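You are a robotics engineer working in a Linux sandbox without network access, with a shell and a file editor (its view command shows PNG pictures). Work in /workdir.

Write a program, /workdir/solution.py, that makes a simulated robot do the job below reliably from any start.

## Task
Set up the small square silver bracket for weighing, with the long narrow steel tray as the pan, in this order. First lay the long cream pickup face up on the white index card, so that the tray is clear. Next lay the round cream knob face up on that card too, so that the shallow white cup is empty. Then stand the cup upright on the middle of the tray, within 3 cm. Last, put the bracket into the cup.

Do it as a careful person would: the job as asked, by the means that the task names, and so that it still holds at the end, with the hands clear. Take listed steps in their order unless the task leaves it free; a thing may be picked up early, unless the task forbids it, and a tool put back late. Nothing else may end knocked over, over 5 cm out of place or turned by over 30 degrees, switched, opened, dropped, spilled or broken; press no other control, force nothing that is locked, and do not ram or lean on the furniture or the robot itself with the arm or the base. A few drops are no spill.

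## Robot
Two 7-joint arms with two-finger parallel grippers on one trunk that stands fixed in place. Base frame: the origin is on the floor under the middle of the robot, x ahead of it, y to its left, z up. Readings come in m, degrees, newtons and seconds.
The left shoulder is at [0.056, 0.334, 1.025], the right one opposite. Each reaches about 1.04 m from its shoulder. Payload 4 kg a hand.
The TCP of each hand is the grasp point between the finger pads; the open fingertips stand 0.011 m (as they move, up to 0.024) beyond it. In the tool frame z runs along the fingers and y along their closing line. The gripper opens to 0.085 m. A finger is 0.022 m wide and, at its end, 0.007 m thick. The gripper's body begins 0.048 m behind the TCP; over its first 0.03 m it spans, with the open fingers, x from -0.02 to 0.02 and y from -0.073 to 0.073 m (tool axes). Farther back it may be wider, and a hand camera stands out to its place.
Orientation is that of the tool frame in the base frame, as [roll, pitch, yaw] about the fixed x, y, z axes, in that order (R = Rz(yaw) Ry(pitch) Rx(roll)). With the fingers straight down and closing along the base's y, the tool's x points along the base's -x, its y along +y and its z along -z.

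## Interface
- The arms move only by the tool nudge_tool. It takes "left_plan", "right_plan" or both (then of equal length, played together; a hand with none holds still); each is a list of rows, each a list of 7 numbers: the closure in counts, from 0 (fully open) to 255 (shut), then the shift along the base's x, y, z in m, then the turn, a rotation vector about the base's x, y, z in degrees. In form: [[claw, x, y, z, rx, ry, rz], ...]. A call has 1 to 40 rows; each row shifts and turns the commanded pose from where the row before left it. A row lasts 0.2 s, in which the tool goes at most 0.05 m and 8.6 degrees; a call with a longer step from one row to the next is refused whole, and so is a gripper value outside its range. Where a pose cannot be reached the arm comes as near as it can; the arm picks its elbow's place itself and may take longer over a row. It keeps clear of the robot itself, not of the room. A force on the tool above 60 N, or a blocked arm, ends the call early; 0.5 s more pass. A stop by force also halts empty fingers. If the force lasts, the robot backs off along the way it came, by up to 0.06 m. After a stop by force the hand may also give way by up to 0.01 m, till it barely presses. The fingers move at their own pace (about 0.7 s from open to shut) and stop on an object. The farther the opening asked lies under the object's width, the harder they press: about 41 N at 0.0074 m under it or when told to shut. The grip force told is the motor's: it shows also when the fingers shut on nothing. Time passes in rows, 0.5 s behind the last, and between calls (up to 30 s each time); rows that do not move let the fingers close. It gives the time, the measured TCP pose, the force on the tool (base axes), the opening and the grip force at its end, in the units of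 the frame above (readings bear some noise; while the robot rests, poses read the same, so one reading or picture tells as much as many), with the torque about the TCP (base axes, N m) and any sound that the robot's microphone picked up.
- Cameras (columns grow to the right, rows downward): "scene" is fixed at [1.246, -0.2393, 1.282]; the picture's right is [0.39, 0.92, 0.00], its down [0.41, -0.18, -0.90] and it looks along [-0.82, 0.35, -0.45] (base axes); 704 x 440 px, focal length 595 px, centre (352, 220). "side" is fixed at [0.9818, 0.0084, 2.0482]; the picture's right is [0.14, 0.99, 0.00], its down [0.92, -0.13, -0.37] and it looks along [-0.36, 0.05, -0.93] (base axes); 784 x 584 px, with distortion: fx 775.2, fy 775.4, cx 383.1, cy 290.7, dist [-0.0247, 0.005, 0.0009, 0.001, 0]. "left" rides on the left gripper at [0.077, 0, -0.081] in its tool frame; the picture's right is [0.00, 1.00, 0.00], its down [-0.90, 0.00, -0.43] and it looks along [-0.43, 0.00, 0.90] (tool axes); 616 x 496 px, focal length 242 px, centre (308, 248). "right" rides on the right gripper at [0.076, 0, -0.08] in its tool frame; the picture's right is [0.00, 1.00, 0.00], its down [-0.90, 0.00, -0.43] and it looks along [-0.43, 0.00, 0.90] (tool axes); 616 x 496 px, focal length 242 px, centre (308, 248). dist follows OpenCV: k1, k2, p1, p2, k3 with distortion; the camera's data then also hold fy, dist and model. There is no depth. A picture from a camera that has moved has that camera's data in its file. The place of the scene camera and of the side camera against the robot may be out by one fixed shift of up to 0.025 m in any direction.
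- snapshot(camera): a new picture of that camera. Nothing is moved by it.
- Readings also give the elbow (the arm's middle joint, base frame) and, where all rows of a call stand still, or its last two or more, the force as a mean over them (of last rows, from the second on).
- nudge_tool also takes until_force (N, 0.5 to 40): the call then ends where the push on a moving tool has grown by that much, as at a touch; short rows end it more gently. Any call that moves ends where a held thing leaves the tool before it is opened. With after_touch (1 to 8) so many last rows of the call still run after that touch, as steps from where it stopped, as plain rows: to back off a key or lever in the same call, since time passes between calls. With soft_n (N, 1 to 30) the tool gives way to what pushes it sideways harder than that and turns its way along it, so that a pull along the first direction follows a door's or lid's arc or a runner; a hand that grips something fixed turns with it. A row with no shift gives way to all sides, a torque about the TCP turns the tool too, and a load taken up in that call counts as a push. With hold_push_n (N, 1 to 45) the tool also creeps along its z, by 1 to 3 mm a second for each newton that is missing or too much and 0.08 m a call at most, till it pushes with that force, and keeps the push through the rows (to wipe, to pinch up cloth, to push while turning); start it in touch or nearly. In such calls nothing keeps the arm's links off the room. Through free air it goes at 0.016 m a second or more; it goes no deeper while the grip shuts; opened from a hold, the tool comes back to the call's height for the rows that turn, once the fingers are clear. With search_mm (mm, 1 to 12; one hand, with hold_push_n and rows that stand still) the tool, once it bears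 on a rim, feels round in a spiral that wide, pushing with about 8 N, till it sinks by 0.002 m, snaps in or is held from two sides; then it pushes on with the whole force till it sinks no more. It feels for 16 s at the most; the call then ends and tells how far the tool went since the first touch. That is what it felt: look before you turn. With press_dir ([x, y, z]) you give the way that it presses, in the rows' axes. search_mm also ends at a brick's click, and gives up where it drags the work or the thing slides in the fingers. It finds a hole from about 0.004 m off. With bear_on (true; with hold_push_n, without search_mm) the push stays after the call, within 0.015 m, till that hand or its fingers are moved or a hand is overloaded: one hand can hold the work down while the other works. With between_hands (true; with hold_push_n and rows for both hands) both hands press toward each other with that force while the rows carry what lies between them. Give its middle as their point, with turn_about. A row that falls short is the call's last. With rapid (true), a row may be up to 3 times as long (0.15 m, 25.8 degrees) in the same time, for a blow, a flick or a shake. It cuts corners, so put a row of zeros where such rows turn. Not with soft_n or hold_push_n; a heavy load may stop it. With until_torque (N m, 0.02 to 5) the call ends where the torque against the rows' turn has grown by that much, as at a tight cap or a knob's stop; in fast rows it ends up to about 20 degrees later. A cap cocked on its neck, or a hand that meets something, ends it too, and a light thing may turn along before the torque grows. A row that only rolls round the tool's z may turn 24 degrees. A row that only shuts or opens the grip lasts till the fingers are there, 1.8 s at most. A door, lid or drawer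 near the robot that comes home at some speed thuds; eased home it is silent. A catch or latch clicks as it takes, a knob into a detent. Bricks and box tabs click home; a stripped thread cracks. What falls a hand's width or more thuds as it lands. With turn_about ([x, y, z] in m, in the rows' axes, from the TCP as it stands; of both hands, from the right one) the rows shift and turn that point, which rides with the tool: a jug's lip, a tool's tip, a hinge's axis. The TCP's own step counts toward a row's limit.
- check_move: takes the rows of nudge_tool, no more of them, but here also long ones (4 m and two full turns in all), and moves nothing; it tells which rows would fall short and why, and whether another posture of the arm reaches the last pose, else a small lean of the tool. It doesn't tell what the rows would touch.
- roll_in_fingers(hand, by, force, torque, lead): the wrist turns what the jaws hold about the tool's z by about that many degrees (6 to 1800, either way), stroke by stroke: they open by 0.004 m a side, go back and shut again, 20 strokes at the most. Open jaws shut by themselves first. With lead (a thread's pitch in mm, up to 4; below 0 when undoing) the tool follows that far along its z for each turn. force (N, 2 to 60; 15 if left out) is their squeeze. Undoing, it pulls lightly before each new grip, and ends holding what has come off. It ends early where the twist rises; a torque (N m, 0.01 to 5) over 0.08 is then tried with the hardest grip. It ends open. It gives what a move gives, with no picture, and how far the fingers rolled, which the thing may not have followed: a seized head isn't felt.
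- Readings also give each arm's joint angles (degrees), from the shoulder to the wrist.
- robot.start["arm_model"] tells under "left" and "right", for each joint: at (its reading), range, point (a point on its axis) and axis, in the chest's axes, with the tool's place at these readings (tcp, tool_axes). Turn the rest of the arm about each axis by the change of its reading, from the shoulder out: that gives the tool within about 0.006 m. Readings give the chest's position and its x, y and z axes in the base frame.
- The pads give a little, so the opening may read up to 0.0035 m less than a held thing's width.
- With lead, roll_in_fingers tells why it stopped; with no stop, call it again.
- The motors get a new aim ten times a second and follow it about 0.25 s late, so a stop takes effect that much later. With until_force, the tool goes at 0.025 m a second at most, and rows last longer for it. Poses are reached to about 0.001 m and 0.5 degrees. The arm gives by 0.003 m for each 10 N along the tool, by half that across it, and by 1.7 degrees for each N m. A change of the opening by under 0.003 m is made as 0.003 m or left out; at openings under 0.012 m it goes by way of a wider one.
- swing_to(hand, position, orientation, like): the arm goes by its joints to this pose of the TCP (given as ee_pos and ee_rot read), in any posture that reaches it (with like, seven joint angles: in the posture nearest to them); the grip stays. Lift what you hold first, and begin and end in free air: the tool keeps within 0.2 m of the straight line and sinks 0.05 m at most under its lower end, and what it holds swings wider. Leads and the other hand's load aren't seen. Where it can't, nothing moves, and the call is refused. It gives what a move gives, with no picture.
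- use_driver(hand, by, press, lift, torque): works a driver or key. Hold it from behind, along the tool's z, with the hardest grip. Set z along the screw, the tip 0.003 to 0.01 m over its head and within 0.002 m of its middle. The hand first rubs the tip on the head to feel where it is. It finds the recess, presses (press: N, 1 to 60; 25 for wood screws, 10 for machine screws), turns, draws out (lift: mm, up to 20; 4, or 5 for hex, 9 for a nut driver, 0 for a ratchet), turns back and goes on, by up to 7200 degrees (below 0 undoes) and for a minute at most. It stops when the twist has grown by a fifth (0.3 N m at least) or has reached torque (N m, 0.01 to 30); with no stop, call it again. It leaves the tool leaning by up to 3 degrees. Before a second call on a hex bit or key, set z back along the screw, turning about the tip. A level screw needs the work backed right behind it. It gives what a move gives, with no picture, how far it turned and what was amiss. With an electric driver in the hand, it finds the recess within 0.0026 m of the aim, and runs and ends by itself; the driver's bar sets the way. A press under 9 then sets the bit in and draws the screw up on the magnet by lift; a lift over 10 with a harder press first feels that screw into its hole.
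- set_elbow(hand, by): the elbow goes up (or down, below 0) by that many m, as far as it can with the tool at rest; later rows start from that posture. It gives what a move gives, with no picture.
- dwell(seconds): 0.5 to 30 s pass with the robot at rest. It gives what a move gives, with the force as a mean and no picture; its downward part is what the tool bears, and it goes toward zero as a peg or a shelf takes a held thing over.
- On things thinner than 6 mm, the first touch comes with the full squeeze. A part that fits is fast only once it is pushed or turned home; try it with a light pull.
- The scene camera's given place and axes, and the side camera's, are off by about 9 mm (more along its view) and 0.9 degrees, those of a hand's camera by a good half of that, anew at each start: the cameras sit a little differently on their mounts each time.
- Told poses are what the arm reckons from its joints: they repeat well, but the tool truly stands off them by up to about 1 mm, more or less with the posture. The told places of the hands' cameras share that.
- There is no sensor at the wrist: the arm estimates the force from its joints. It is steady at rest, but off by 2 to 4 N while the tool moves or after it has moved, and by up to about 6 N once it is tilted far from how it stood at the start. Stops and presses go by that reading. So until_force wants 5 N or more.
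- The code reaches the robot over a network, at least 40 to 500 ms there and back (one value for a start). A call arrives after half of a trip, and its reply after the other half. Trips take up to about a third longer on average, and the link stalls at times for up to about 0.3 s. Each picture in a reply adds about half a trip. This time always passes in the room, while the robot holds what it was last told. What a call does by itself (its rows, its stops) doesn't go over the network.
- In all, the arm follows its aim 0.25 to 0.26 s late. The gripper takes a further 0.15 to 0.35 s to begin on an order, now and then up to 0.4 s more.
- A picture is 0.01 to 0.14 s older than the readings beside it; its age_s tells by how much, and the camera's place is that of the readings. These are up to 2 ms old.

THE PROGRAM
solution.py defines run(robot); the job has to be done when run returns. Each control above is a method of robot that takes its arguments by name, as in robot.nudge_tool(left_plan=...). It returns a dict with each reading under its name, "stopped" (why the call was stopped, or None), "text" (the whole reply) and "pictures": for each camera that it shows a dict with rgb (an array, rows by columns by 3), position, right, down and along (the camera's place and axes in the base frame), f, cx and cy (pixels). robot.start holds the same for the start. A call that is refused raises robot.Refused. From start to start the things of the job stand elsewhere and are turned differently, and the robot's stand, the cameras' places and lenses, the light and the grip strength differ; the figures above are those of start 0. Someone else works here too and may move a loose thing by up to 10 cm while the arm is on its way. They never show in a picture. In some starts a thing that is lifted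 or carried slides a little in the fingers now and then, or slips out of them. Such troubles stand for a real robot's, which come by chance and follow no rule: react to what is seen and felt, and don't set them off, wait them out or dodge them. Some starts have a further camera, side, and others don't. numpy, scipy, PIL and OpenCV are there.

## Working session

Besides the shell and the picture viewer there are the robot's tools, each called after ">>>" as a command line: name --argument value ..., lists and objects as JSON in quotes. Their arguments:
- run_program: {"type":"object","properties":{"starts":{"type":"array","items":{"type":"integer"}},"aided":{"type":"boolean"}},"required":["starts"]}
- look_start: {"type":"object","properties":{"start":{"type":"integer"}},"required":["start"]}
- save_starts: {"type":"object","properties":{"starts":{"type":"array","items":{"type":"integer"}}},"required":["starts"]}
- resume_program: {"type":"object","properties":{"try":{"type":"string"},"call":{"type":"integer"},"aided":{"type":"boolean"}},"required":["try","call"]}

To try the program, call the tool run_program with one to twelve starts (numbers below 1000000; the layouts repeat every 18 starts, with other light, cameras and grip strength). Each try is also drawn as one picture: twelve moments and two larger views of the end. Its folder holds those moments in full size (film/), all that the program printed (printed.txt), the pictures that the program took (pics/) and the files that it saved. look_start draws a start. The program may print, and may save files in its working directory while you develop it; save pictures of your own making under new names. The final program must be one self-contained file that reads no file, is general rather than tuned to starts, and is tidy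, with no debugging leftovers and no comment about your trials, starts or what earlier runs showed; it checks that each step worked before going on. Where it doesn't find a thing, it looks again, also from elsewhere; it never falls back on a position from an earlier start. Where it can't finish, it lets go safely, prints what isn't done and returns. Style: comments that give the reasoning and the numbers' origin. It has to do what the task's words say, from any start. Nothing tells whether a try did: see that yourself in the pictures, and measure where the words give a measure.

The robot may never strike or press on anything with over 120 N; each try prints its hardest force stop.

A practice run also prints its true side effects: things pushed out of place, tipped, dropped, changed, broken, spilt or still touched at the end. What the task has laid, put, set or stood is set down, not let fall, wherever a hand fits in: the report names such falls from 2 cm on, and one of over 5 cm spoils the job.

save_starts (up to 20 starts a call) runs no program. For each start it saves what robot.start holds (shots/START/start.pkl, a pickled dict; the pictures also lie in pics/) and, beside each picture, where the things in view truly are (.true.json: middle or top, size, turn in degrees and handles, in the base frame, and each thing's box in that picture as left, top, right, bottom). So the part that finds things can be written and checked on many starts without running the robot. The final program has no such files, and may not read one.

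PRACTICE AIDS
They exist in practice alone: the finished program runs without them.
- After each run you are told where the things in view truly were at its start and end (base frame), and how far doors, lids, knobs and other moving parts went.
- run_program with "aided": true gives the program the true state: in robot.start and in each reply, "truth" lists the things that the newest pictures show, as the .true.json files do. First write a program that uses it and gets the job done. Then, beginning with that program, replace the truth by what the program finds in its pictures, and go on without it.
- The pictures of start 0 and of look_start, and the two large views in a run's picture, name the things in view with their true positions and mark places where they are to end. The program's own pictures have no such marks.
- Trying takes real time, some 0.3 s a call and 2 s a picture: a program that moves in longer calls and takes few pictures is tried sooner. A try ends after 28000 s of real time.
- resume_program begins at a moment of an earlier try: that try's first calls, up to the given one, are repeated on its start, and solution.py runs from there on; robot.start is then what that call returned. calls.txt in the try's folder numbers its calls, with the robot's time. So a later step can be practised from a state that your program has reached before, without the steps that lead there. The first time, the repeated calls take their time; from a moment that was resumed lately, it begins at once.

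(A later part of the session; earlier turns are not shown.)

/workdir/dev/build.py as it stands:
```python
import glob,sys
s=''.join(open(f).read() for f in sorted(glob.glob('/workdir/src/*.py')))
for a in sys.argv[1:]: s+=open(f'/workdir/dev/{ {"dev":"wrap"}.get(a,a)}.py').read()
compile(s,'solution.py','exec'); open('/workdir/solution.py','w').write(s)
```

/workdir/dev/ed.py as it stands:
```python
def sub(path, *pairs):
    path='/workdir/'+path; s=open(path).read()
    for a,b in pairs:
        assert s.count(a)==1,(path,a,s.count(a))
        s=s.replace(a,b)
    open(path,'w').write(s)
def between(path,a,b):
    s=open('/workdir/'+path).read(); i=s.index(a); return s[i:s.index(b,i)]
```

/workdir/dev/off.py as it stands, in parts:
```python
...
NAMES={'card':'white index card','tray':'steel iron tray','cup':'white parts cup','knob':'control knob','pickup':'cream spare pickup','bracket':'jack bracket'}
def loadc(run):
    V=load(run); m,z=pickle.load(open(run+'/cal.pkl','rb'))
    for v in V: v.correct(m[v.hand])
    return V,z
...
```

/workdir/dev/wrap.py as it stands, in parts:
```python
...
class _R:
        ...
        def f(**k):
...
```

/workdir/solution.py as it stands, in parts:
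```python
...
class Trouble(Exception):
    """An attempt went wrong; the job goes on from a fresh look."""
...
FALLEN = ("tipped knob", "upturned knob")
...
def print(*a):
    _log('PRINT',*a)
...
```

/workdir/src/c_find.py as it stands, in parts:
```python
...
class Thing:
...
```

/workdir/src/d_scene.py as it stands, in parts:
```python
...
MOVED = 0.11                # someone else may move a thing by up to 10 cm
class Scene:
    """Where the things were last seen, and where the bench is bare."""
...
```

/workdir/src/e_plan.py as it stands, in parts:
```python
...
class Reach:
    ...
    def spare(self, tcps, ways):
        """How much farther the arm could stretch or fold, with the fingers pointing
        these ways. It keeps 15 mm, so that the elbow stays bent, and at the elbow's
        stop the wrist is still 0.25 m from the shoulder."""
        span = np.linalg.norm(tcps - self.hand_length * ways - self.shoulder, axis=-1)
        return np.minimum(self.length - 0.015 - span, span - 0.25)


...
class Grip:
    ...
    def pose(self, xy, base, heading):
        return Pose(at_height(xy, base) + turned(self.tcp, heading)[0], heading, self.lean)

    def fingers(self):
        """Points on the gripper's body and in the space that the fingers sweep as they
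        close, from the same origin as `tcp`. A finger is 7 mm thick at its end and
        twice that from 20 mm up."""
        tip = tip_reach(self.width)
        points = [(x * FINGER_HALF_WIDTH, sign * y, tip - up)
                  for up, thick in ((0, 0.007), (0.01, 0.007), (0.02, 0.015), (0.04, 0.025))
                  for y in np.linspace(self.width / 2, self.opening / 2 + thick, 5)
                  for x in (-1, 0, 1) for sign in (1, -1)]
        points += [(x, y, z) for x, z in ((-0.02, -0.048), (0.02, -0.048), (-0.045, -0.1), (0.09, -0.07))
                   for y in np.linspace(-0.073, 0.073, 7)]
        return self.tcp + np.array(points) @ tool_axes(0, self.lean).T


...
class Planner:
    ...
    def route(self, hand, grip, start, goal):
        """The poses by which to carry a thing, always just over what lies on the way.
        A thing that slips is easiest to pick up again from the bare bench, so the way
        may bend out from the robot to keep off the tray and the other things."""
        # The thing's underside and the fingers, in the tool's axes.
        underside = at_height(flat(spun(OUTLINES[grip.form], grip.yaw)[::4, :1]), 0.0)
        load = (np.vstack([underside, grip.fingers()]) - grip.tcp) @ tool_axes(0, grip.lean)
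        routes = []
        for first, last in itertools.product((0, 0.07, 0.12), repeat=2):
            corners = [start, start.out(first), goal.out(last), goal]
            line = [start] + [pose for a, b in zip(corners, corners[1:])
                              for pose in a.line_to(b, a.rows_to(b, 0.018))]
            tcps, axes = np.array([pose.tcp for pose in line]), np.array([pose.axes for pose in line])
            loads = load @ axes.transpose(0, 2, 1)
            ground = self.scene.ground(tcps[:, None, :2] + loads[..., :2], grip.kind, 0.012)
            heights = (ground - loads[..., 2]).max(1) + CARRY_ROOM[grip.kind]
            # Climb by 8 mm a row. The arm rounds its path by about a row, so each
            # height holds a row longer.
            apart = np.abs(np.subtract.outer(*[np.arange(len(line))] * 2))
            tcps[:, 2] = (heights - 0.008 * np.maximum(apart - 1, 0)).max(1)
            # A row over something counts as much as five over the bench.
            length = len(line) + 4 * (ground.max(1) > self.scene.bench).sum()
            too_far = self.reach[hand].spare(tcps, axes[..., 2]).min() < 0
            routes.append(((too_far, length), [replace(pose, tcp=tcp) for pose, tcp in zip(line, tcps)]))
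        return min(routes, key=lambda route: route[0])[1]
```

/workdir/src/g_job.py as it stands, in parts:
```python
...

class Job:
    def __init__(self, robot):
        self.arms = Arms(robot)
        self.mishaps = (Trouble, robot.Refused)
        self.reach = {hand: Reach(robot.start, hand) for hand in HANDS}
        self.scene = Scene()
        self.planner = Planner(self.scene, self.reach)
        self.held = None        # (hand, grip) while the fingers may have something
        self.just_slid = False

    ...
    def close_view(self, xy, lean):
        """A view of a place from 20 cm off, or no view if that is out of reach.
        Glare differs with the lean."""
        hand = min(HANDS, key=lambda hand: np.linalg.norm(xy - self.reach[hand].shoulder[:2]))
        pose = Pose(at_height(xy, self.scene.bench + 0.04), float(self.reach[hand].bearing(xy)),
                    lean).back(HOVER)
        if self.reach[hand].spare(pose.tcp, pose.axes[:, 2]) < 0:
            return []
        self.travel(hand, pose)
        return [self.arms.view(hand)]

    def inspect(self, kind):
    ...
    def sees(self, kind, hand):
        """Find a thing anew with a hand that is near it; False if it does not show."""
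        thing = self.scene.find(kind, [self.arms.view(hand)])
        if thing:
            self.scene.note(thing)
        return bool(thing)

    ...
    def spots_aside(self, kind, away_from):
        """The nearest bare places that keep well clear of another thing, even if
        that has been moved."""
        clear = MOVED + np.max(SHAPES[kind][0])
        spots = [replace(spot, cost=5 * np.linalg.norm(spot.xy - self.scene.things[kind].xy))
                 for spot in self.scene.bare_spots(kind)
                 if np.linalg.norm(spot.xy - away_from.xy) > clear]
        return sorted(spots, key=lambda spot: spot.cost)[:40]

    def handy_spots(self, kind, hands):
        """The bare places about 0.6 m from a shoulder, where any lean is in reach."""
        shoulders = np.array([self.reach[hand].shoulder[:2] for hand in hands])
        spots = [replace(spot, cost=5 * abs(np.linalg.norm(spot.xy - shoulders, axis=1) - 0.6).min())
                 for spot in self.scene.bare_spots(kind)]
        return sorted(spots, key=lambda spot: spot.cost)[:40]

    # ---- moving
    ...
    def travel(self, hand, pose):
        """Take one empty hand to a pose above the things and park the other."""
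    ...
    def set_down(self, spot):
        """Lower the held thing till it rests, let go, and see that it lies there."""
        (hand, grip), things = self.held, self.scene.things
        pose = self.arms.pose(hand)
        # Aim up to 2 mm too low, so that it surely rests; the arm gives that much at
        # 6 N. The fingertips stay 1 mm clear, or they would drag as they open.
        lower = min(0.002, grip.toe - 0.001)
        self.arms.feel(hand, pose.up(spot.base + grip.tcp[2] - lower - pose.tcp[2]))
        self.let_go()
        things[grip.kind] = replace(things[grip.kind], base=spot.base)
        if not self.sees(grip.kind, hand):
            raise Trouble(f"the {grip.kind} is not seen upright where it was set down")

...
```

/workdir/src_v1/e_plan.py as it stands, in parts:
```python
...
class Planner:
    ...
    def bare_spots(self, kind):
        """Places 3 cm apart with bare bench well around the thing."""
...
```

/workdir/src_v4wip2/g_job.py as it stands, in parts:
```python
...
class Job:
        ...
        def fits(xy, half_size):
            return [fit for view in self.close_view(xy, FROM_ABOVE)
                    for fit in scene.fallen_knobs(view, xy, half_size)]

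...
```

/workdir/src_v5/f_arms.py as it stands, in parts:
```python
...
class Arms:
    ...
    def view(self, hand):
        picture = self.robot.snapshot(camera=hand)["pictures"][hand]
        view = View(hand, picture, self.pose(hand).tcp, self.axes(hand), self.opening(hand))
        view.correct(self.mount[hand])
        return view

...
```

```bash
cd /workdir && grep -n "pickup" runs/038_start4001/log.txt | cut -c1-170 | head -30; echo; grep -n "pickup" runs/044_start6/log.txt | cut -c1-170 | head -50
```

```text
5:[ 33.5 c22]    find#11/12  pickup [0.6958 0.0931] 107 b0.8032 sc0.69 seen1.00 | err [-1.2 -0.9] dz-0.8 yaw0 tilt0
16:[ 72.5 c31]    find#11/12  pickup [0.6956 0.093 ] 108 b0.8045 sc0.68 seen1.00 | err [-1.4 -1. ] dz0.5 yaw1 tilt0
19:[ 72.5 c31] PLAN True ('left', 'pickup', 'lean', 25, 'toe', 0.0092, 'yaw', 0, 'gap', 0.008, 'h', -72, -80, array([ 0.6905, -0.133 ]), 5.16)
20:[ 85.3 c35]    find#12/1  pickup [0.6958 0.0942] 107 b0.8045 sc0.78 seen1.00 | err [-1.2  0.2] dz0.5 yaw0 tilt0
21:[ 88.4 c38]    find#13/1  pickup [0.6956 0.0941] 108 b0.8045 sc0.82 seen1.00 | err [-1.4  0.1] dz0.5 yaw1 tilt0
25:[102.9 c45] PRINT DROP pickup row 15/19 h24 -> [0.691, -0.072, 0.814] tilt 9
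30:[115.3 c56]    find#18/4 pickup None
33:[124.8 c59]    find#19/1  pickup [ 0.6906 -0.0724] 103 b0.8005 sc0.55 seen0.93 | err [-0.4 -0.4] dz0.5 yaw1 tilt9
35:[137.5 c66] PLAN True ('right', 'pickup', 'lean', 5, 'toe', 0.004, 'yaw', 0, 'gap', 0.008, 'h', 103, 90, array([ 0.7191, -0.1491]), 0.6)
36:[147.4 c69]    find#23/1  pickup [ 0.691  -0.0729] 103 b0.8005 sc0.50 seen0.76 | err [ 0.  -0.9] dz0.5 yaw1 tilt9
37:[151.1 c72]    find#24/1  pickup [ 0.6908 -0.073 ] 103 b0.8005 sc0.51 seen0.85 | err [-0.2 -1. ] dz0.5 yaw1 tilt9
42:[164.2 c79] PRINT DROP pickup row 3/11 h23 -> [0.693, -0.084, 0.81] tilt 97
47:[177.6 c90]    find#29/4 pickup None
50:[188.5 c93]    find#30/1 pickup None
51:[193.6 c95]    find#31/1 pickup None
52:[199.7 c97]    find#32/1 pickup None
53:[209.0 c100]    find#33/1 pickup None
54:[214.2 c102]    find#34/1 pickup None
55:[219.8 c104]    find#35/1 pickup None
56:[225.7 c106]    find#36/1 pickup None
57:[230.9 c108]    find#37/1 pickup None
58:[236.7 c110]    find#38/1 pickup None
60:[275.9 c143]    find#59/18 pickup None
61:[275.9 c143] PRINT Looking again: the pickup has not been found
65:[292.9 c153]    find#63/4 pickup None
68:[303.2 c156]    find#64/1 pickup None
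69:[309.3 c158]    find#65/1 pickup None
70:[315.4 c160]    find#66/1 pickup None
71:[325.0 c163]    find#67/1 pickup None
72:[330.2 c165]    find#68/1 pickup None

5:[ 35.6 c22]    find#11/12  pickup [0.649  0.1334] 87 b0.8033 sc0.70 seen1.00 | err [0.  1.4] dz-0.7 yaw-0 tilt0
16:[ 77.2 c31]    find#11/12  pickup [0.649  0.1333] 87 b0.8045 sc0.69 seen1.00 | err [-0.   1.3] dz0.5 yaw-0 tilt0
19:[ 77.2 c31] PLAN True ('right', 'pickup', 'lean', 20, 'toe', 0.0092, 'yaw', 0, 'gap', 0.008, 'h', 87, 90, array([ 0.669, -0.231]), 3.59)
20:[ 90.7 c34]    find#12/1  pickup [0.6495 0.1324] 87 b0.8045 sc0.73 seen0.95 | err [0.5 0.4] dz0.5 yaw0 tilt0
21:[ 94.0 c37]    find#13/1  pickup [0.6491 0.1323] 86 b0.8045 sc0.65 seen0.99 | err [0.1 0.3] dz0.5 yaw-1 tilt0
25:[107.5 c44] PRINT DROP pickup row 6/27 h25 -> [0.648, 0.132, 0.811] tilt 0
30:[120.7 c55]    find#18/4  pickup [0.6485 0.1335] 84 b0.8045 sc0.67 seen1.00 | err [0.5 1.5] dz0.5 yaw-0 tilt0
34:[137.0 c62] PLAN True ('right', 'pickup', 'lean', 20, 'toe', 0.0092, 'yaw', 0, 'gap', 0.008, 'h', 84, 90, array([ 0.6695, -0.2309]), 3.43)
35:[148.2 c65]    find#22/1  pickup [0.648  0.1331] 84 b0.8045 sc0.72 seen0.95 | err [0.  1.1] dz0.5 yaw-0 tilt0
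36:[151.5 c68]    find#23/1  pickup [0.6484 0.1329] 83 b0.8045 sc0.68 seen1.00 | err [0.4 0.9] dz0.5 yaw-1 tilt0
45:[179.7 c85]    find#27/4  pickup [0.6511 0.0197] 85 b0.8045 sc0.67 seen1.00 | err [0.1 0.7] dz0.5 yaw0 tilt0
49:[195.7 c92] PLAN True ('right', 'pickup', 'lean', 5, 'toe', 0.0092, 'yaw', 0, 'gap', 0.008, 'h', 85, 90, array([ 0.669 , -0.2309]), 2.53)
50:[206.1 c95]    find#31/1  pickup [0.6515 0.0201] 85 b0.8045 sc0.45 seen1.00 | err [0.5 1.1] dz0.5 yaw0 tilt0
51:[210.1 c98]    find#32/1  pickup [0.6516 0.0199] 85 b0.8045 sc0.49 seen1.00 | err [0.6 0.9] dz0.5 yaw-0 tilt0
60:[236.6 c115]    find#36/4  pickup [0.6499 0.0189] 86 b0.8045 sc0.66 seen1.00 | err [-0.1  1.9] dz0.5 yaw0 tilt0
64:[247.1 c122] PLAN True ('right', 'pickup', 'lean', 5, 'toe', 0.0092, 'yaw', 0, 'gap', 0.008, 'h', 86, 90, array([ 0.669 , -0.2305]), 2.53)
65:[258.1 c125]    find#40/1  pickup [0.6503 0.0187] 86 b0.8045 sc0.44 seen1.00 | err [0.3 1.7] dz0.5 yaw-0 tilt0
66:[262.1 c128]    find#41/1  pickup [0.6504 0.0183] 86 b0.8045 sc0.50 seen1.00 | err [0.4 1.3] dz0.5 yaw0 tilt0
75:[292.0 c145]    find#45/4 pickup None
78:[305.4 c148]    find#46/1 pickup None
79:[311.1 c150]    find#47/1 pickup None
80:[317.6 c152]    find#48/1 pickup None
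81:[327.2 c155]    find#49/1 pickup None
82:[333.3 c157]    find#50/1 pickup None
83:[340.3 c159]    find#51/1 pickup None
84:[347.6 c161]    find#52/1 pickup None
85:[353.9 c163]    find#53/1 pickup None
86:[360.3 c165]    find#54/1 pickup None
88:[402.8 c198]    find#75/18 pickup None
89:[402.8 c198] PRINT Looking again: the pickup has not been found
93:[420.6 c208]    find#79/4 pickup None
96:[433.5 c211]    find#80/1 pickup None
97:[439.6 c213]    find#81/1 pickup None
98:[446.3 c215]    find#82/1 pickup None
99:[455.4 c218]    find#83/1 pickup None
100:[461.3 c220]    find#84/1 pickup None
101:[467.9 c222]    find#85/1 pickup None
102:[474.6 c224]    find#86/1 pickup None
103:[480.8 c226]    find#87/1 pickup None
104:[487.5 c228]    find#88/1 pickup None
106:[529.8 c261]    find#109/18 pickup None
107:[539.8 c262] PRINT Not done: lay the pickup face up on the card; lay the knob face up on the card; stand the cup on the middle of the tray; put the bracket into the c
```

```bash
cd /workdir && sed -n 66,74p runs/044_start6/log.txt | cut -c1-170; sed -n 128,142p runs/044_start6/calls.txt | cut -c1-100; sed -n 76,86p runs/038_start4001/calls.txt | cut -c1-100; python3 dev/build.py dev x_seed
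```

```text
[262.1 c128]    find#41/1  pickup [0.6504 0.0183] 86 b0.8045 sc0.50 seen1.00 | err [0.4 1.3] dz0.5 yaw0 tilt0
[266.5 c129]    feel False above goal 0.1 [-0.1, 1.0, -0.1]
[268.3 c130]    grip 0.0176 35.9 [0.65   0.0164 0.8379]
[268.3 c130]    route 17 x 0.65 0.669 0.669 h 25 25 25 25 24 12
[272.7 c131]    STOP: stopped in row 19 (right hand): the held thing left the tool; the commanded pose is now th [([0.6688, -0.2147, 0.8522], [-0.5, 0.5, -0.3])]
[272.7 c131] PRINT Looking again: stopped in row 19 (right hand): the held thing left the tool; the commanded pose is now the measured one
[292.0 c145]    find#45/4  card [ 0.6556 -0.2389] 90 b0.8005 sc0.74 seen0.93 | err [-0.4  1.1] dz0.5 yaw-0 tilt0
[292.0 c145]    find#45/4  tray [0.6552 0.0313] 90 b0.8005 sc0.63 seen1.00 | err [0.2 1.3] dz0.5 yaw-0 tilt0
[292.0 c145]    find#45/4  cup [0.6749 0.2813] 0 b0.8005 sc0.74 seen1.00 | err [-0.1  1.3] dz0.5 yaw0 tilt0
128 262.2 s snapshot
129 266.5 s nudge_tool
130 268.3 s nudge_tool
131 272.7 s nudge_tool
132 274.1 s nudge_tool
133 276.1 s nudge_tool
134 278.0 s nudge_tool
135 279.2 s nudge_tool
136 282.2 s swing_to
137 287.6 s swing_to
138 288.4 s swing_to
139 289.2 s swing_to
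140 290.2 s nudge_tool
141 290.3 s snapshot
142 290.5 s snapshot
76 160.3 s nudge_tool
77 162.3 s nudge_tool
78 164.2 s nudge_tool
79 164.3 s snapshot
80 165.5 s nudge_tool
81 167.9 s swing_to
82 173.3 s swing_to
83 174.1 s swing_to
84 174.9 s swing_to
85 176.1 s nudge_tool
86 176.2 s snapshot
```

>>> resume_program --try "044_start6" --call 135 --aided true

```text
start 6: the program ran to its end; ended at 805 s after 237 calls; force stops 0; side effects: none; picture: runs/045_start6/film.png
truly, at the start (base frame, m): cream spare pickup middle [0.649, 0.132, 0.811], turned 87.0 degrees; white index card middle [0.655, -0.24, 0.8], turned -90.0 degrees; control knob middle [0.675, 0.28, 0.81], turned -90.0 degrees; white parts cup middle [0.675, 0.28, 0.815], turned -90.0 degrees; steel iron tray top [0.655, 0.03, 0.804], turned -90.0 degrees; jack bracket middle [0.723, -0.275, 0.802], turned 116.0 degrees; steel iron tray middle [0.655, 0.03, 0.806], turned -90.0 degrees; nine volt battery middle [0.755, -0.222, 0.808], turned -90.0 degrees
truly, at the end (base frame, m): cream spare pickup middle [0.67, -0.233, 0.808], turned 89.0 degrees; white index card middle [0.655, -0.24, 0.8], turned -90.0 degrees; control knob middle [0.636, -0.204, 0.806], turned -97.0 degrees; white parts cup middle [0.655, 0.035, 0.827], turned -85.0 degrees; steel iron tray top [0.655, 0.03, 0.804], turned -90.0 degrees; jack bracket middle [0.654, 0.036, 0.818], turned 123.0 degrees; nine volt battery middle [0.755, -0.222, 0.808], turned -90.0 degrees
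truly, parts that move: third tuning peg turns from 0 (shut) to 360 (open) degrees: 0 at the start, 0 to 0 on the way, 0 at the end; second tuning peg turns from 0 (shut) to 360 (open) degrees: 0 at the start, 0 to 0 on the way, 0 at the end; second string post turns from 0 (shut) to 360 (open) degrees: 0 at the start, 0 to 0 on the way, 0 at the end; first tuning peg turns from 0 (shut) to 360 (open) degrees: 0 at the start, 0 to 0 on the way, 0 at the end; sixth string post turns from 0 (shut) to 360 (open) degrees: -0 at the start, -0 to -0 on the way, -0 at the end; fourth string post turns from 0 (shut) to 360 (open) degrees: -0 at the start, -0 to -0 on the way, -0 at the end; fifth string post turns from 0 (shut) to 360 (open) degrees: -0 at the start, -0 to -0 on the way, -0 at the end; fourth tuning peg turns from 0 (shut) to 360 (open) degrees: -0 at the start, -0 to -0 on the way, -0 at the end
```

```bash
cd /workdir && grep -vE "find.* (card|tray|cup|bracket|knob) |route" runs/045_start6/log.txt | sed 's/  */ /g; s/ b0\.8[0-9]*//; s/array//' | cut -c1-150 | head -50
```

```text
[306.0 c22] CAL 0.7991 1459
[306.0 c22] find#11/12 pickup None
[335.9 c26] feel True above goal 11.1 [1.1, -1.5, 2.1]
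[335.9 c26] TOUCH left 0.8002 visual 0.7991 [0.639 0.4896 0.826 ]
[346.4 c31] feel True above goal 11.3 [0.6, -0.9, 0.7]
[346.4 c31] TOUCH right 0.8004 visual 0.7991 [ 0.6399 -0.5012 0.8262]
[346.4 c31] CAL 0.8003 1363
[346.4 c31] find#11/12 pickup None
[365.5 c38] find#15/4 pickup None
[378.5 c41] find#16/1 pickup None
[384.6 c43] find#17/1 pickup None
[391.1 c45] find#18/1 pickup None
[401.0 c48] find#19/1 pickup None
[406.6 c50] find#20/1 pickup None
[412.6 c52] find#21/1 pickup None
[418.9 c54] find#22/1 pickup None
[424.5 c56] find#23/1 pickup None
[430.6 c58] find#24/1 pickup None
[445.4 c65] PRINT(knob)#27/3 tipped pickup [ 0.6369 -0.2036] 92 sc0.53 seen1.00 | err [0.9 2.4] dz2.3 yaw-0 tilt96
[452.9 c71] PRINT(knob)#30/3 tipped pickup [ 0.6362 -0.2043] 92 sc0.52 seen1.00 | err [0.2 1.7] dz2.3 yaw-0 tilt96
[463.9 c78] PRINT(knob)#33/3 knob [0.6751 0.2812] 0 sc0.84 seen1.00 | err [0.1 1.2] dz0.3 yaw0 tilt0
[463.9 c78] PRINT(aside) pickup
[463.9 c78] PRINT right right tipped pickup lean 0 flip 0.0 h 92 -16 [ 0.639 -0.501] 12.3
[481.6 c83] feel False above goal 1.0 [-0.7, 0.1, 1.5]
[483.4 c84] grip 0.0148 31.0 [ 0.6367 -0.2043 0.8292]
[489.4 c85] grip 0.0148 30.5 [ 0.6388 -0.5024 0.8406]
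[492.1 c86] feel False above goal 2.6 [-1.4, 0.5, 4.5]
[497.9 c90] find#34/1 pickup None
[497.9 c90] PRINT Looking again: the pickup is not seen upright where it was set down
[510.3 c101] find#38/4 pickup [ 0.6393 -0.4999] 164 sc0.48 seen0.90 | err [0.3 1.1] dz2.3 yaw0 tilt96
[526.3 c108] PRINT(knob)#41/3 tipped pickup [ 0.639 -0.5001] 344 sc0.78 seen1.00 | err [0. 0.9] dz2.3 yaw0 tilt96
[537.6 c115] PRINT(knob)#44/3 knob [0.6751 0.2812] 0 sc0.82 seen1.00 | err [0.1 1.2] dz0.3 yaw0 tilt0
[537.6 c115] PRINT(aside) pickup
[537.6 c115] PRINT right right tipped pickup lean 0 flip 60 h 74 -4 [ 0.669 -0.381] 0.4
[556.2 c120] feel False above goal 0.3 [-0.2, 1.0, 1.1]
[557.8 c121] grip 0.0696 32.3 [ 0.6422 -0.4912 0.8199]
[563.7 c122] grip 0.0696 32.5 [ 0.6652 -0.3805 0.836 ]
[566.4 c123] feel True above goal 5.0 [0.4, 0.0, 1.6]
[571.3 c127] find#45/1 pickup [ 0.6644 -0.381 ] 269 sc0.78 seen0.99 | err [-0.6 1. ] dz0.3 yaw0 tilt0
[571.3 c127] PLAN True ('right', 'pickup', 'lean', 0, 'toe', 0.004, 'yaw', 0, 'gap', 0.008, 'h', -91, 90, ([ 0.6695, -0.2315]), 0.62)
[577.3 c130] find#46/1 pickup [ 0.665 -0.3815] 270 sc0.62 seen0.96 | err [0. 0.5] dz0.3 yaw1 tilt0
[580.5 c133] find#47/1 pickup [ 0.665 -0.3814] 90 sc0.70 seen1.00 | err [0. 0.6] dz0.3 yaw1 tilt0
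[584.6 c134] feel False above goal 0.9 [1.0, 0.2, 1.1]
[586.8 c135] grip 0.0176 29.2 [ 0.6649 -0.3828 0.8291]
[590.8 c136] STOP: stopped in row 18 (right hand): the held thing left the tool; the commanded pose is now th [([0.7082, -0.3205, 0.8401], [-0.9, 0.2,
[590.8 c136] PRINT Looking again: stopped in row 18 (right hand): the held thing left the tool; the commanded pose is now the measured one
[615.3 c150] find#51/4 pickup [ 0.7171 -0.3381] 141 sc0.59 seen1.00 | err [0.1 0.9] dz0.3 yaw0 tilt0
[631.1 c157] PRINT(knob)#54/3 knob [0.6749 0.2813] 0 sc0.82 seen1.00 | err [-0.1 1.3] dz0.3 yaw0 tilt0
[631.1 c157] PLAN True ('right', 'pickup', 'lean', 0, 'toe', 0.004, 'yaw', 0, 'gap', 0.008, 'h', -39, 90, ([ 0.6695, -0.2315]), 0.35)
[641.0 c160] find#55/1 pickup [ 0.718 -0.3394] 141 sc0.60 seen0.90 | err [ 1. -0.4] dz0.3 yaw0 tilt0
```

>>> resume_program --try "038_start4001" --call 80 --aided true

```text
start 4001: the program ran to its end; ended at 862 s after 324 calls; force stops 0; side effects: none; picture: runs/046_start4001/film.png
truly, at the start (base frame, m): cream spare pickup middle [0.697, 0.094, 0.811], turned -73.0 degrees; white index card middle [0.705, -0.14, 0.8], turned -90.0 degrees; control knob middle [0.725, 0.38, 0.81], turned -90.0 degrees; white parts cup middle [0.725, 0.38, 0.815], turned -90.0 degrees; steel iron tray top [0.705, 0.13, 0.804], turned -90.0 degrees; jack bracket middle [0.739, -0.244, 0.802], turned -35.0 degrees; steel iron tray middle [0.705, 0.13, 0.806], turned -90.0 degrees
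truly, at the end (base frame, m): cream spare pickup middle [0.719, -0.152, 0.808], turned -88.0 degrees; white index card middle [0.705, -0.146, 0.8], turned -88.0 degrees; control knob middle [0.686, -0.113, 0.806], turned -144.0 degrees; white parts cup middle [0.703, 0.132, 0.827], turned -93.0 degrees; steel iron tray top [0.705, 0.13, 0.804], turned -90.0 degrees; jack bracket middle [0.7, 0.129, 0.818], turned 71.0 degrees
truly, parts that move: ink pad lid turns from 0 (shut) to 115 (open) degrees: -0 at the start, -0 to -0 on the way, -0 at the end; third tuning peg turns from 0 (shut) to 360 (open) degrees: 0 at the start, 0 to 0 on the way, 0 at the end; second tuning peg turns from 0 (shut) to 360 (open) degrees: 0 at the start, 0 to 0 on the way, 0 at the end; first tuning peg turns from 0 (shut) to 360 (open) degrees: 0 at the start, 0 to 0 on the way, 0 at the end; third string post turns from 0 (shut) to 360 (open) degrees: 0 at the start, 0 to 0 on the way, 0 at the end; second string post turns from 0 (shut) to 360 (open) degrees: 0 at the start, 0 to 0 on the way, 0 at the end; first string post turns from 0 (shut) to 360 (open) degrees: 0 at the start, 0 to 0 on the way, 0 at the end; sixth string post turns from 0 (shut) to 360 (open) degrees: -0 at the start, -0 to -0 on the way, -0 at the end
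```

```bash
cd /workdir && grep -vE "find.* (card|tray|cup|bracket|knob) |route|pickup None" runs/046_start4001/log.txt | sed 's/  */ /g; s/ b0\.8[0-9]*//; s/array//' | cut -c1-150 | head -70
```

```text
[189.9 c22] CAL 0.7994 1201
[220.8 c26] feel True above goal 10.7 [-0.7, -2.7, 1.4]
[220.8 c26] TOUCH left 0.8 visual 0.7994 [0.6701 0.4887 0.8258]
[231.5 c31] feel True above goal 11.7 [1.3, 1.6, 1.3]
[231.5 c31] TOUCH right 0.801 visual 0.7994 [ 0.6998 -0.3212 0.8268]
[231.5 c31] CAL 0.8005 1137
[325.5 c65] PRINT(knob)#27/3 tipped pickup [ 0.6925 -0.0841] 105 sc0.57 seen1.00 | err [-0.5 -0.1] dz2.5 yaw-0 tilt97
[333.4 c71] PRINT(knob)#30/3 tipped pickup [ 0.6928 -0.0848] 105 sc0.59 seen1.00 | err [-0.2 -0.8] dz2.5 yaw-0 tilt97
[345.2 c78] PRINT(knob)#33/3 knob [0.7227 0.3785] 0 sc0.80 seen1.00 | err [-2.3 -1.5] dz0.5 yaw0 tilt0
[345.2 c78] PRINT(aside) pickup
[345.2 c78] PRINT right right tipped pickup lean 5 flip 0.0 h 105 1 [ 0.699 -0.321] 13.8
[363.1 c83] feel False above goal -0.3 [0.8, 0.9, -0.5]
[364.9 c84] grip 0.0152 26.6 [ 0.6936 -0.0857 0.829 ]
[370.1 c85] grip 0.0152 26.8 [ 0.6982 -0.3217 0.8408]
[372.7 c86] feel False above goal 1.6 [0.3, 0.4, 1.6]
[378.0 c90] PRINT Looking again: the pickup is not seen upright where it was set down
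[472.1 c128] PRINT(knob)#50/3 tipped pickup [ 0.6994 -0.3214] 2 sc0.79 seen1.00 | err [-0.6 -0.4] dz2.5 yaw1 tilt97
[482.3 c135] PRINT(knob)#53/3 knob [0.7228 0.3784] 0 sc0.81 seen1.00 | err [-2.2 -1.6] dz0.5 yaw0 tilt0
[482.3 c135] PRINT(aside) pickup
[482.3 c135] PRINT right right tipped pickup lean 0 flip 60 h 92 -7 [ 0.699 -0.411] 0.6
[500.0 c140] feel False above goal -0.7 [2.3, 2.0, -0.6]
[502.1 c141] grip 0.0694 40.1 [ 0.6989 -0.3127 0.8191]
[508.2 c142] grip 0.0694 40.0 [ 0.6972 -0.4114 0.8354]
[510.8 c143] feel False above goal 3.1 [1.3, 0.8, 4.5]
[516.0 c147] find#54/1 pickup [ 0.6994 -0.4122] 84 sc0.81 seen0.99 | err [-0.6 -1.2] dz0.5 yaw0 tilt0
[516.0 c147] PLAN True ('right', 'pickup', 'lean', 5, 'toe', 0.004, 'yaw', 0, 'gap', 0.008, 'h', -96, 92, ([ 0.7185, -0.1539]), 0.67)
[522.0 c150] find#55/1 pickup [ 0.6991 -0.4132] 85 sc0.64 seen0.99 | err [-0.9 -2.2] dz0.5 yaw1 tilt0
[525.0 c153] find#56/1 pickup [ 0.6994 -0.4124] 84 sc0.73 seen0.98 | err [-0.6 -1.4] dz0.5 yaw0 tilt0
[529.1 c154] feel False above goal 0.7 [1.5, 0.1, -1.2]
[530.7 c155] grip 0.0175 27.9 [ 0.7005 -0.4099 0.8298]
[533.8 c156] STOP: stopped in row 13 (right hand): the held thing left the tool; the commanded pose is now th [([0.706, -0.3303, 0.8412], [2.4, -0.2, 
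[533.8 c156] PRINT Looking again: stopped in row 13 (right hand): the held thing left the tool; the commanded pose is now the measured one
[550.5 c170] find#60/4 pickup [ 0.7066 -0.3609] 122 sc0.70 seen1.00 | err [ 0.6 -0.9] dz0.5 yaw1 tilt0
[572.0 c177] PRINT(knob)#63/3 knob [0.7228 0.3784] 0 sc0.81 seen1.00 | err [-2.2 -1.6] dz0.5 yaw0 tilt0
[572.0 c177] PLAN True ('right', 'pickup', 'lean', 5, 'toe', 0.004, 'yaw', 0, 'gap', 0.008, 'h', -58, 92, ([ 0.7185, -0.154 ]), 0.46)
[581.3 c180] find#64/1 pickup [ 0.7049 -0.3621] 122 sc0.58 seen0.91 | err [-1.1 -2.1] dz0.5 yaw1 tilt0
[584.3 c183] find#65/1 pickup [ 0.7052 -0.3615] 122 sc0.70 seen0.91 | err [-0.8 -1.5] dz0.5 yaw1 tilt0
[588.4 c184] feel False above goal 0.4 [0.3, 0.8, -0.1]
[590.5 c185] grip 0.0179 40.9 [ 0.7045 -0.3594 0.8296]
[597.1 c186] grip 0.0175 41.4 [ 0.7184 -0.1548 0.8408]
[597.1 c187] INHAND pickup [ 0.1 0.3 -1.1] tilt 0 yaw 0
[599.9 c188] feel False above goal 2.5 [-0.7, -0.6, 2.3]
[605.4 c192] find#67/1 pickup [ 0.7191 -0.1535] 92 sc0.51 seen0.79 | err [ 0.1 -1.5] dz0.5 yaw-0 tilt0
[605.4 c192] PLAN True ('left', 'knob', 'lean', 15, 'toe', 0.003, 'yaw', 0.0, 'gap', 0.008, 'h', 19, -35, ([ 0.6856, -0.1111]), 1.48)
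[622.3 c199] feel False above goal -0.3 [0.0, -2.7, 0.5]
[624.1 c200] grip 0.0226 35.4 [0.7198 0.3776 0.8334]
[631.9 c201] grip 0.0226 35.3 [ 0.6809 -0.1093 0.8527]
[631.9 c202] INHAND knob [ 0.8 -0.6 -1.1] tilt 1 yaw 
[636.3 c203] feel False above goal 2.2 [0.2, -1.9, 4.1]
[642.0 c207] PLAN True ('left', 'cup', 'lean', 0, 'toe', 0.011, 'yaw', 0.0, 'gap', 0.008, 'h', 4, 0, ([0.7027, 0.1286]), 0.01)
[654.0 c213] feel False above goal 0.5 [0.1, -0.8, 0.4]
[655.8 c214] grip 0.0051 37.9 [0.7223 0.4223 0.839 ]
[660.2 c215] grip 0.0047 38.2 [0.7016 0.1734 0.8603]
[660.2 c216] INHAND cup [ 1. 2.6 -8.5] tilt 4 yaw 
[664.2 c217] feel False above goal 4.7 [1.0, -0.8, 6.6]
[670.2 c221] PLAN True ('right', 'bracket', 'lean', 20, 'toe', 0.0008, 'yaw', 90, 'gap', 0.008, 'h', 55, 36, ([0.7021, 0.1305]), 1.59)
[684.4 c228] feel True above goal 9.3 [0.1, -0.2, 0.5]
[687.4 c230] grip 0.0242 39.9 [ 0.7399 -0.2441 0.8271]
[691.1 c231] STOP: stopped in row 16 (right hand): the held thing left the tool; the commanded pose is now th [([0.7201, -0.0342, 0.8463], [1.3, -0.1,
[691.1 c231] PRINT Looking again: stopped in row 16 (right hand): the held thing left the tool; the commanded pose is now the measured one
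[707.8 c245] find#81/4 pickup [ 0.7185 -0.1537] 92 sc0.59 seen0.96 | err [-0.5 -1.7] dz0.5 yaw-0 tilt0
[718.2 c252] PRINT(knob)#84/3 knob [ 0.6856 -0.1138] 0 sc0.79 seen0.96 | err [-0.4 -0.8] dz0.5 yaw0 tilt0
[718.2 c252] PLAN True ('right', 'bracket', 'lean', 20, 'toe', 0.0008, 'yaw', 90, 'gap', 0.008, 'h', 70, 36, ([0.7013, 0.1309]), 3.01)
[732.6 c258] feel True above goal 9.3 [0.3, 0.0, 1.5]
[736.0 c260] grip 0.0242 40.1 [ 0.7298 -0.0663 0.8275]
[738.2 c261] STOP: stopped in row 8 (right hand): the held thing left the tool; the commanded pose is now the [([0.7199, -0.009, 0.8543], [1.0, 1.8, -
[738.2 c261] PRINT Looking again: stopped in row 8 (right hand): the held thing left the tool; the commanded pose is now the measured one
[754.4 c275] find#90/4 pickup [ 0.7182 -0.1534] 92 sc0.55 seen0.96 | err [-0.8 -1.4] dz0.5 yaw0 tilt0
[776.9 c282] PRINT(knob)#93/3 pickup [ 0.7189 -0.1536] 92 sc0.71 seen1.00 | err [-0.1 -1.6] dz0.5 yaw-0 tilt0
[783.4 c288] PRINT(knob)#96/3 knob [ 0.6854 -0.1134] 0 sc0.75 seen0.98 | err [-0.6 -0.4] dz0.5 yaw0 tilt0
```

```bash
cd /workdir && cat > /tmp/e3.py <<'E'
exec(open('/workdir/dev/ed.py').read())
sub('src/g_job.py',('''        if not self.sees(grip.kind, hand):
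            raise Trouble(f"the {grip.kind} is not seen upright''','''        if grip.form in FALLEN or not self.sees(grip.kind, hand):
            raise Trouble(f"the {grip.kind} is not seen upright'''))
E
python3 /tmp/e3.py; rm -rf src_v6; cp -r src src_v6; python3 dev/build.py; awk 'length>100{print FILENAME":"FNR": "length}' src/*.py; python3 -m pyflakes solution.py 2>&1 | head; python3 - <<'E'
import ast,re,collections
s=open('/workdir/solution.py').read(); t=ast.parse(s)
names=collections.Counter(re.findall(r'[A-Za-z_]\w*',s))
for n in ast.walk(t):
    if isinstance(n,(ast.FunctionDef,ast.ClassDef)) and names[n.name]<2: print('unused',n.name)
    if isinstance(n,ast.Name) and isinstance(n.ctx,ast.Store) and names[n.id]<2: print('unused',n.id)
E
```

```text
src/e_plan.py:118: 105
src/e_plan.py:300: 102
src/e_plan.py:311: 105
src/g_job.py:196: 101
python3.13: No module named pyflakes
```

```bash
cd /workdir && cat > /tmp/e4.py <<'E'
exec(open('/workdir/dev/ed.py').read())
sub('src/e_plan.py',
('''        points += [(x, y, z) for x, z in ((-0.02, -0.048), (0.02, -0.048), (-0.045, -0.1), (0.09, -0.07))
                   for y in np.linspace(-0.073, 0.073, 7)]
''','''        # The body's front edges, its back, and the camera.
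        points += [(x, y, z) for y in np.linspace(-0.073, 0.073, 7)
                   for x, z in ((-0.02, -0.048), (0.02, -0.048), (-0.045, -0.1), (0.09, -0.07))]
'''),
('''            tcps, axes = np.array([pose.tcp for pose in line]), np.array([pose.axes for pose in line])
''','''            tcps = np.array([pose.tcp for pose in line])
            axes = np.array([pose.axes for pose in line])
'''),
('''            routes.append(((too_far, length), [replace(pose, tcp=tcp) for pose, tcp in zip(line, tcps)]))
''','''            poses = [replace(pose, tcp=tcp) for pose, tcp in zip(line, tcps)]
            routes.append(((too_far, length), poses))
'''))
sub('src/g_job.py',
('''        spots = [replace(spot, cost=5 * abs(np.linalg.norm(spot.xy - shoulders, axis=1) - 0.6).min())
                 for spot in self.scene.bare_spots(kind)]
        return sorted(spots, key=lambda spot: spot.cost)[:40]
''','''        return nearest(self.scene.bare_spots(kind),
                       lambda xy: abs(np.linalg.norm(xy - shoulders, axis=1) - 0.6).min())
'''),
('''        spots = [replace(spot, cost=5 * np.linalg.norm(spot.xy - self.scene.things[kind].xy))
                 for spot in self.scene.bare_spots(kind)
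                 if np.linalg.norm(spot.xy - away_from.xy) > clear]
        return sorted(spots, key=lambda spot: spot.cost)[:40]
''','''        spots = [spot for spot in self.scene.bare_spots(kind)
                 if np.linalg.norm(spot.xy - away_from.xy) > clear]
        return nearest(spots, lambda xy: np.linalg.norm(xy - self.scene.things[kind].xy))
'''),
('''class Job:
''','''def nearest(spots, distance):
    """The 40 spots with the least distance, of which 20 cm count as a slight drawback."""
    spots = [replace(spot, cost=distance(spot.xy) / 0.2) for spot in spots]
    return sorted(spots, key=lambda spot: spot.cost)[:40]


class Job:
'''),
('''        if self.reach[hand].spare(pose.tcp, pose.axes[:, 2]) < 0:
            return []
        self.travel(hand, pose)
        return [self.arms.view(hand)]
''','''        if self.reach[hand].spare(pose.tcp, pose.axes[:, 2]) >= 0:
            with contextlib.suppress(*self.mishaps):
                self.travel(hand, pose)
                return [self.arms.view(hand)]
        return []
'''))
E
python3 /tmp/e4.py; awk 'length>100{print FILENAME":"FNR": "length}' src/*.py
cat > dev/t_tp3.py <<'E'
exec(open('/workdir/dev/off.py').read())
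def scene(truth,z):
    S=Scene(); S.bench=z
    for k,nm in NAMES.items():
        t=truth.get(nm)
        if t: S.things[k]=Thing(k,np.array(t['centre'][:2]),t['yaw']+(90 if t['size'][1]>t['size'][0]*1.2 else 0),t['foot_top_z'][0]-.8+z)
    return S
n=0
for run in sorted(glob.glob('/workdir/runs/04[34]_*'))+sorted(glob.glob('/workdir/runs/038_*')):
    try: V,z=loadc(run)
    except Exception as e: continue
    got=[];i=0
    while i<len(V)-2:
        vs=V[i:i+3]; T=vs[-1].truth.get(NAMES['pickup'])
        leans=[round(math.degrees(math.atan2(v.axes[2,0],-v.axes[2,2]))) for v in vs]
        if T and T['tilt']<30 and all(v.tag=='overview' for v in vs) and all(abs(a-b)<2 for a,b in zip(leans,(25,10,40))):
            p=np.array(T['centre']); d=np.linalg.norm(vs[0].eye[:2]-p[:2]); key=tuple(np.round(p[:2],2))
            if d<0.1 and key not in got and len(got)<2:
                got.append(key); S=scene(vs[-1].truth,z)
                U=max(S.fits('pickup',vs,p[:2],MOVED),key=lambda f:f.rating); F=max(S.fits('tipped pickup',vs,p[:2],MOVED),key=lambda f:f.rating)
                print(run[14:],i,f'd{d*1000:.0f} z{p[2]:.3f} up {U.rating:.2f} e{np.linalg.norm(U.xy-p[:2])*1000:.0f} tipped {F.rating:.2f} e{np.linalg.norm(F.xy-p[:2])*1000:.0f}',flush=True)
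            i+=3
        else: i+=1
    del V
E
timeout 560 python3 dev/t_tp3.py
```

```text
043_start4005 17 d42 z0.808 up 0.71 e1 tipped 0.43 e45
044_start0 56 d34 z0.808 up 0.68 e2 tipped 0.36 e62
044_start1 157 d39 z0.808 up 0.67 e1 tipped 0.37 e43
044_start10 56 d42 z0.808 up 0.69 e1 tipped 0.39 e59
044_start11 47 d40 z0.808 up 0.67 e2 tipped 0.36 e58
044_start2 82 d51 z0.808 up 0.65 e2 tipped 0.44 e59
044_start3 69 d41 z0.808 up 0.66 e1 tipped 0.33 e45
044_start4 47 d37 z0.808 up 0.66 e1 tipped 0.32 e3
044_start5 56 d44 z0.808 up 0.69 e2 tipped 0.39 e45
044_start7 47 d33 z0.808 up 0.67 e1 tipped 0.36 e43
044_start8 56 d31 z0.808 up 0.67 e2 tipped 0.40 e46
044_start9 69 d32 z0.808 up 0.70 e1 tipped 0.38 e60
038_start4003 101 d38 z0.808 up 0.64 e3 tipped 0.40 e62
038_start4004 53 d75 z0.808 up 0.45 e1 tipped 0.33 e42
038_start4005 44 d66 z0.808 up 0.67 e1 tipped 0.38 e56
038_start4006 93 d53 z0.808 up 0.65 e2 tipped 0.40 e57
038_start4008 123 d55 z0.808 up 0.60 e1 tipped 0.40 e13
```

```bash
cd /workdir && python3 dev/build.py dev x_slip && rm -rf src_v6 && cp -r src src_v6 && df -h /workdir | tail -1
```

```text
/dev/vda        252G   13G   70G  15% /
```

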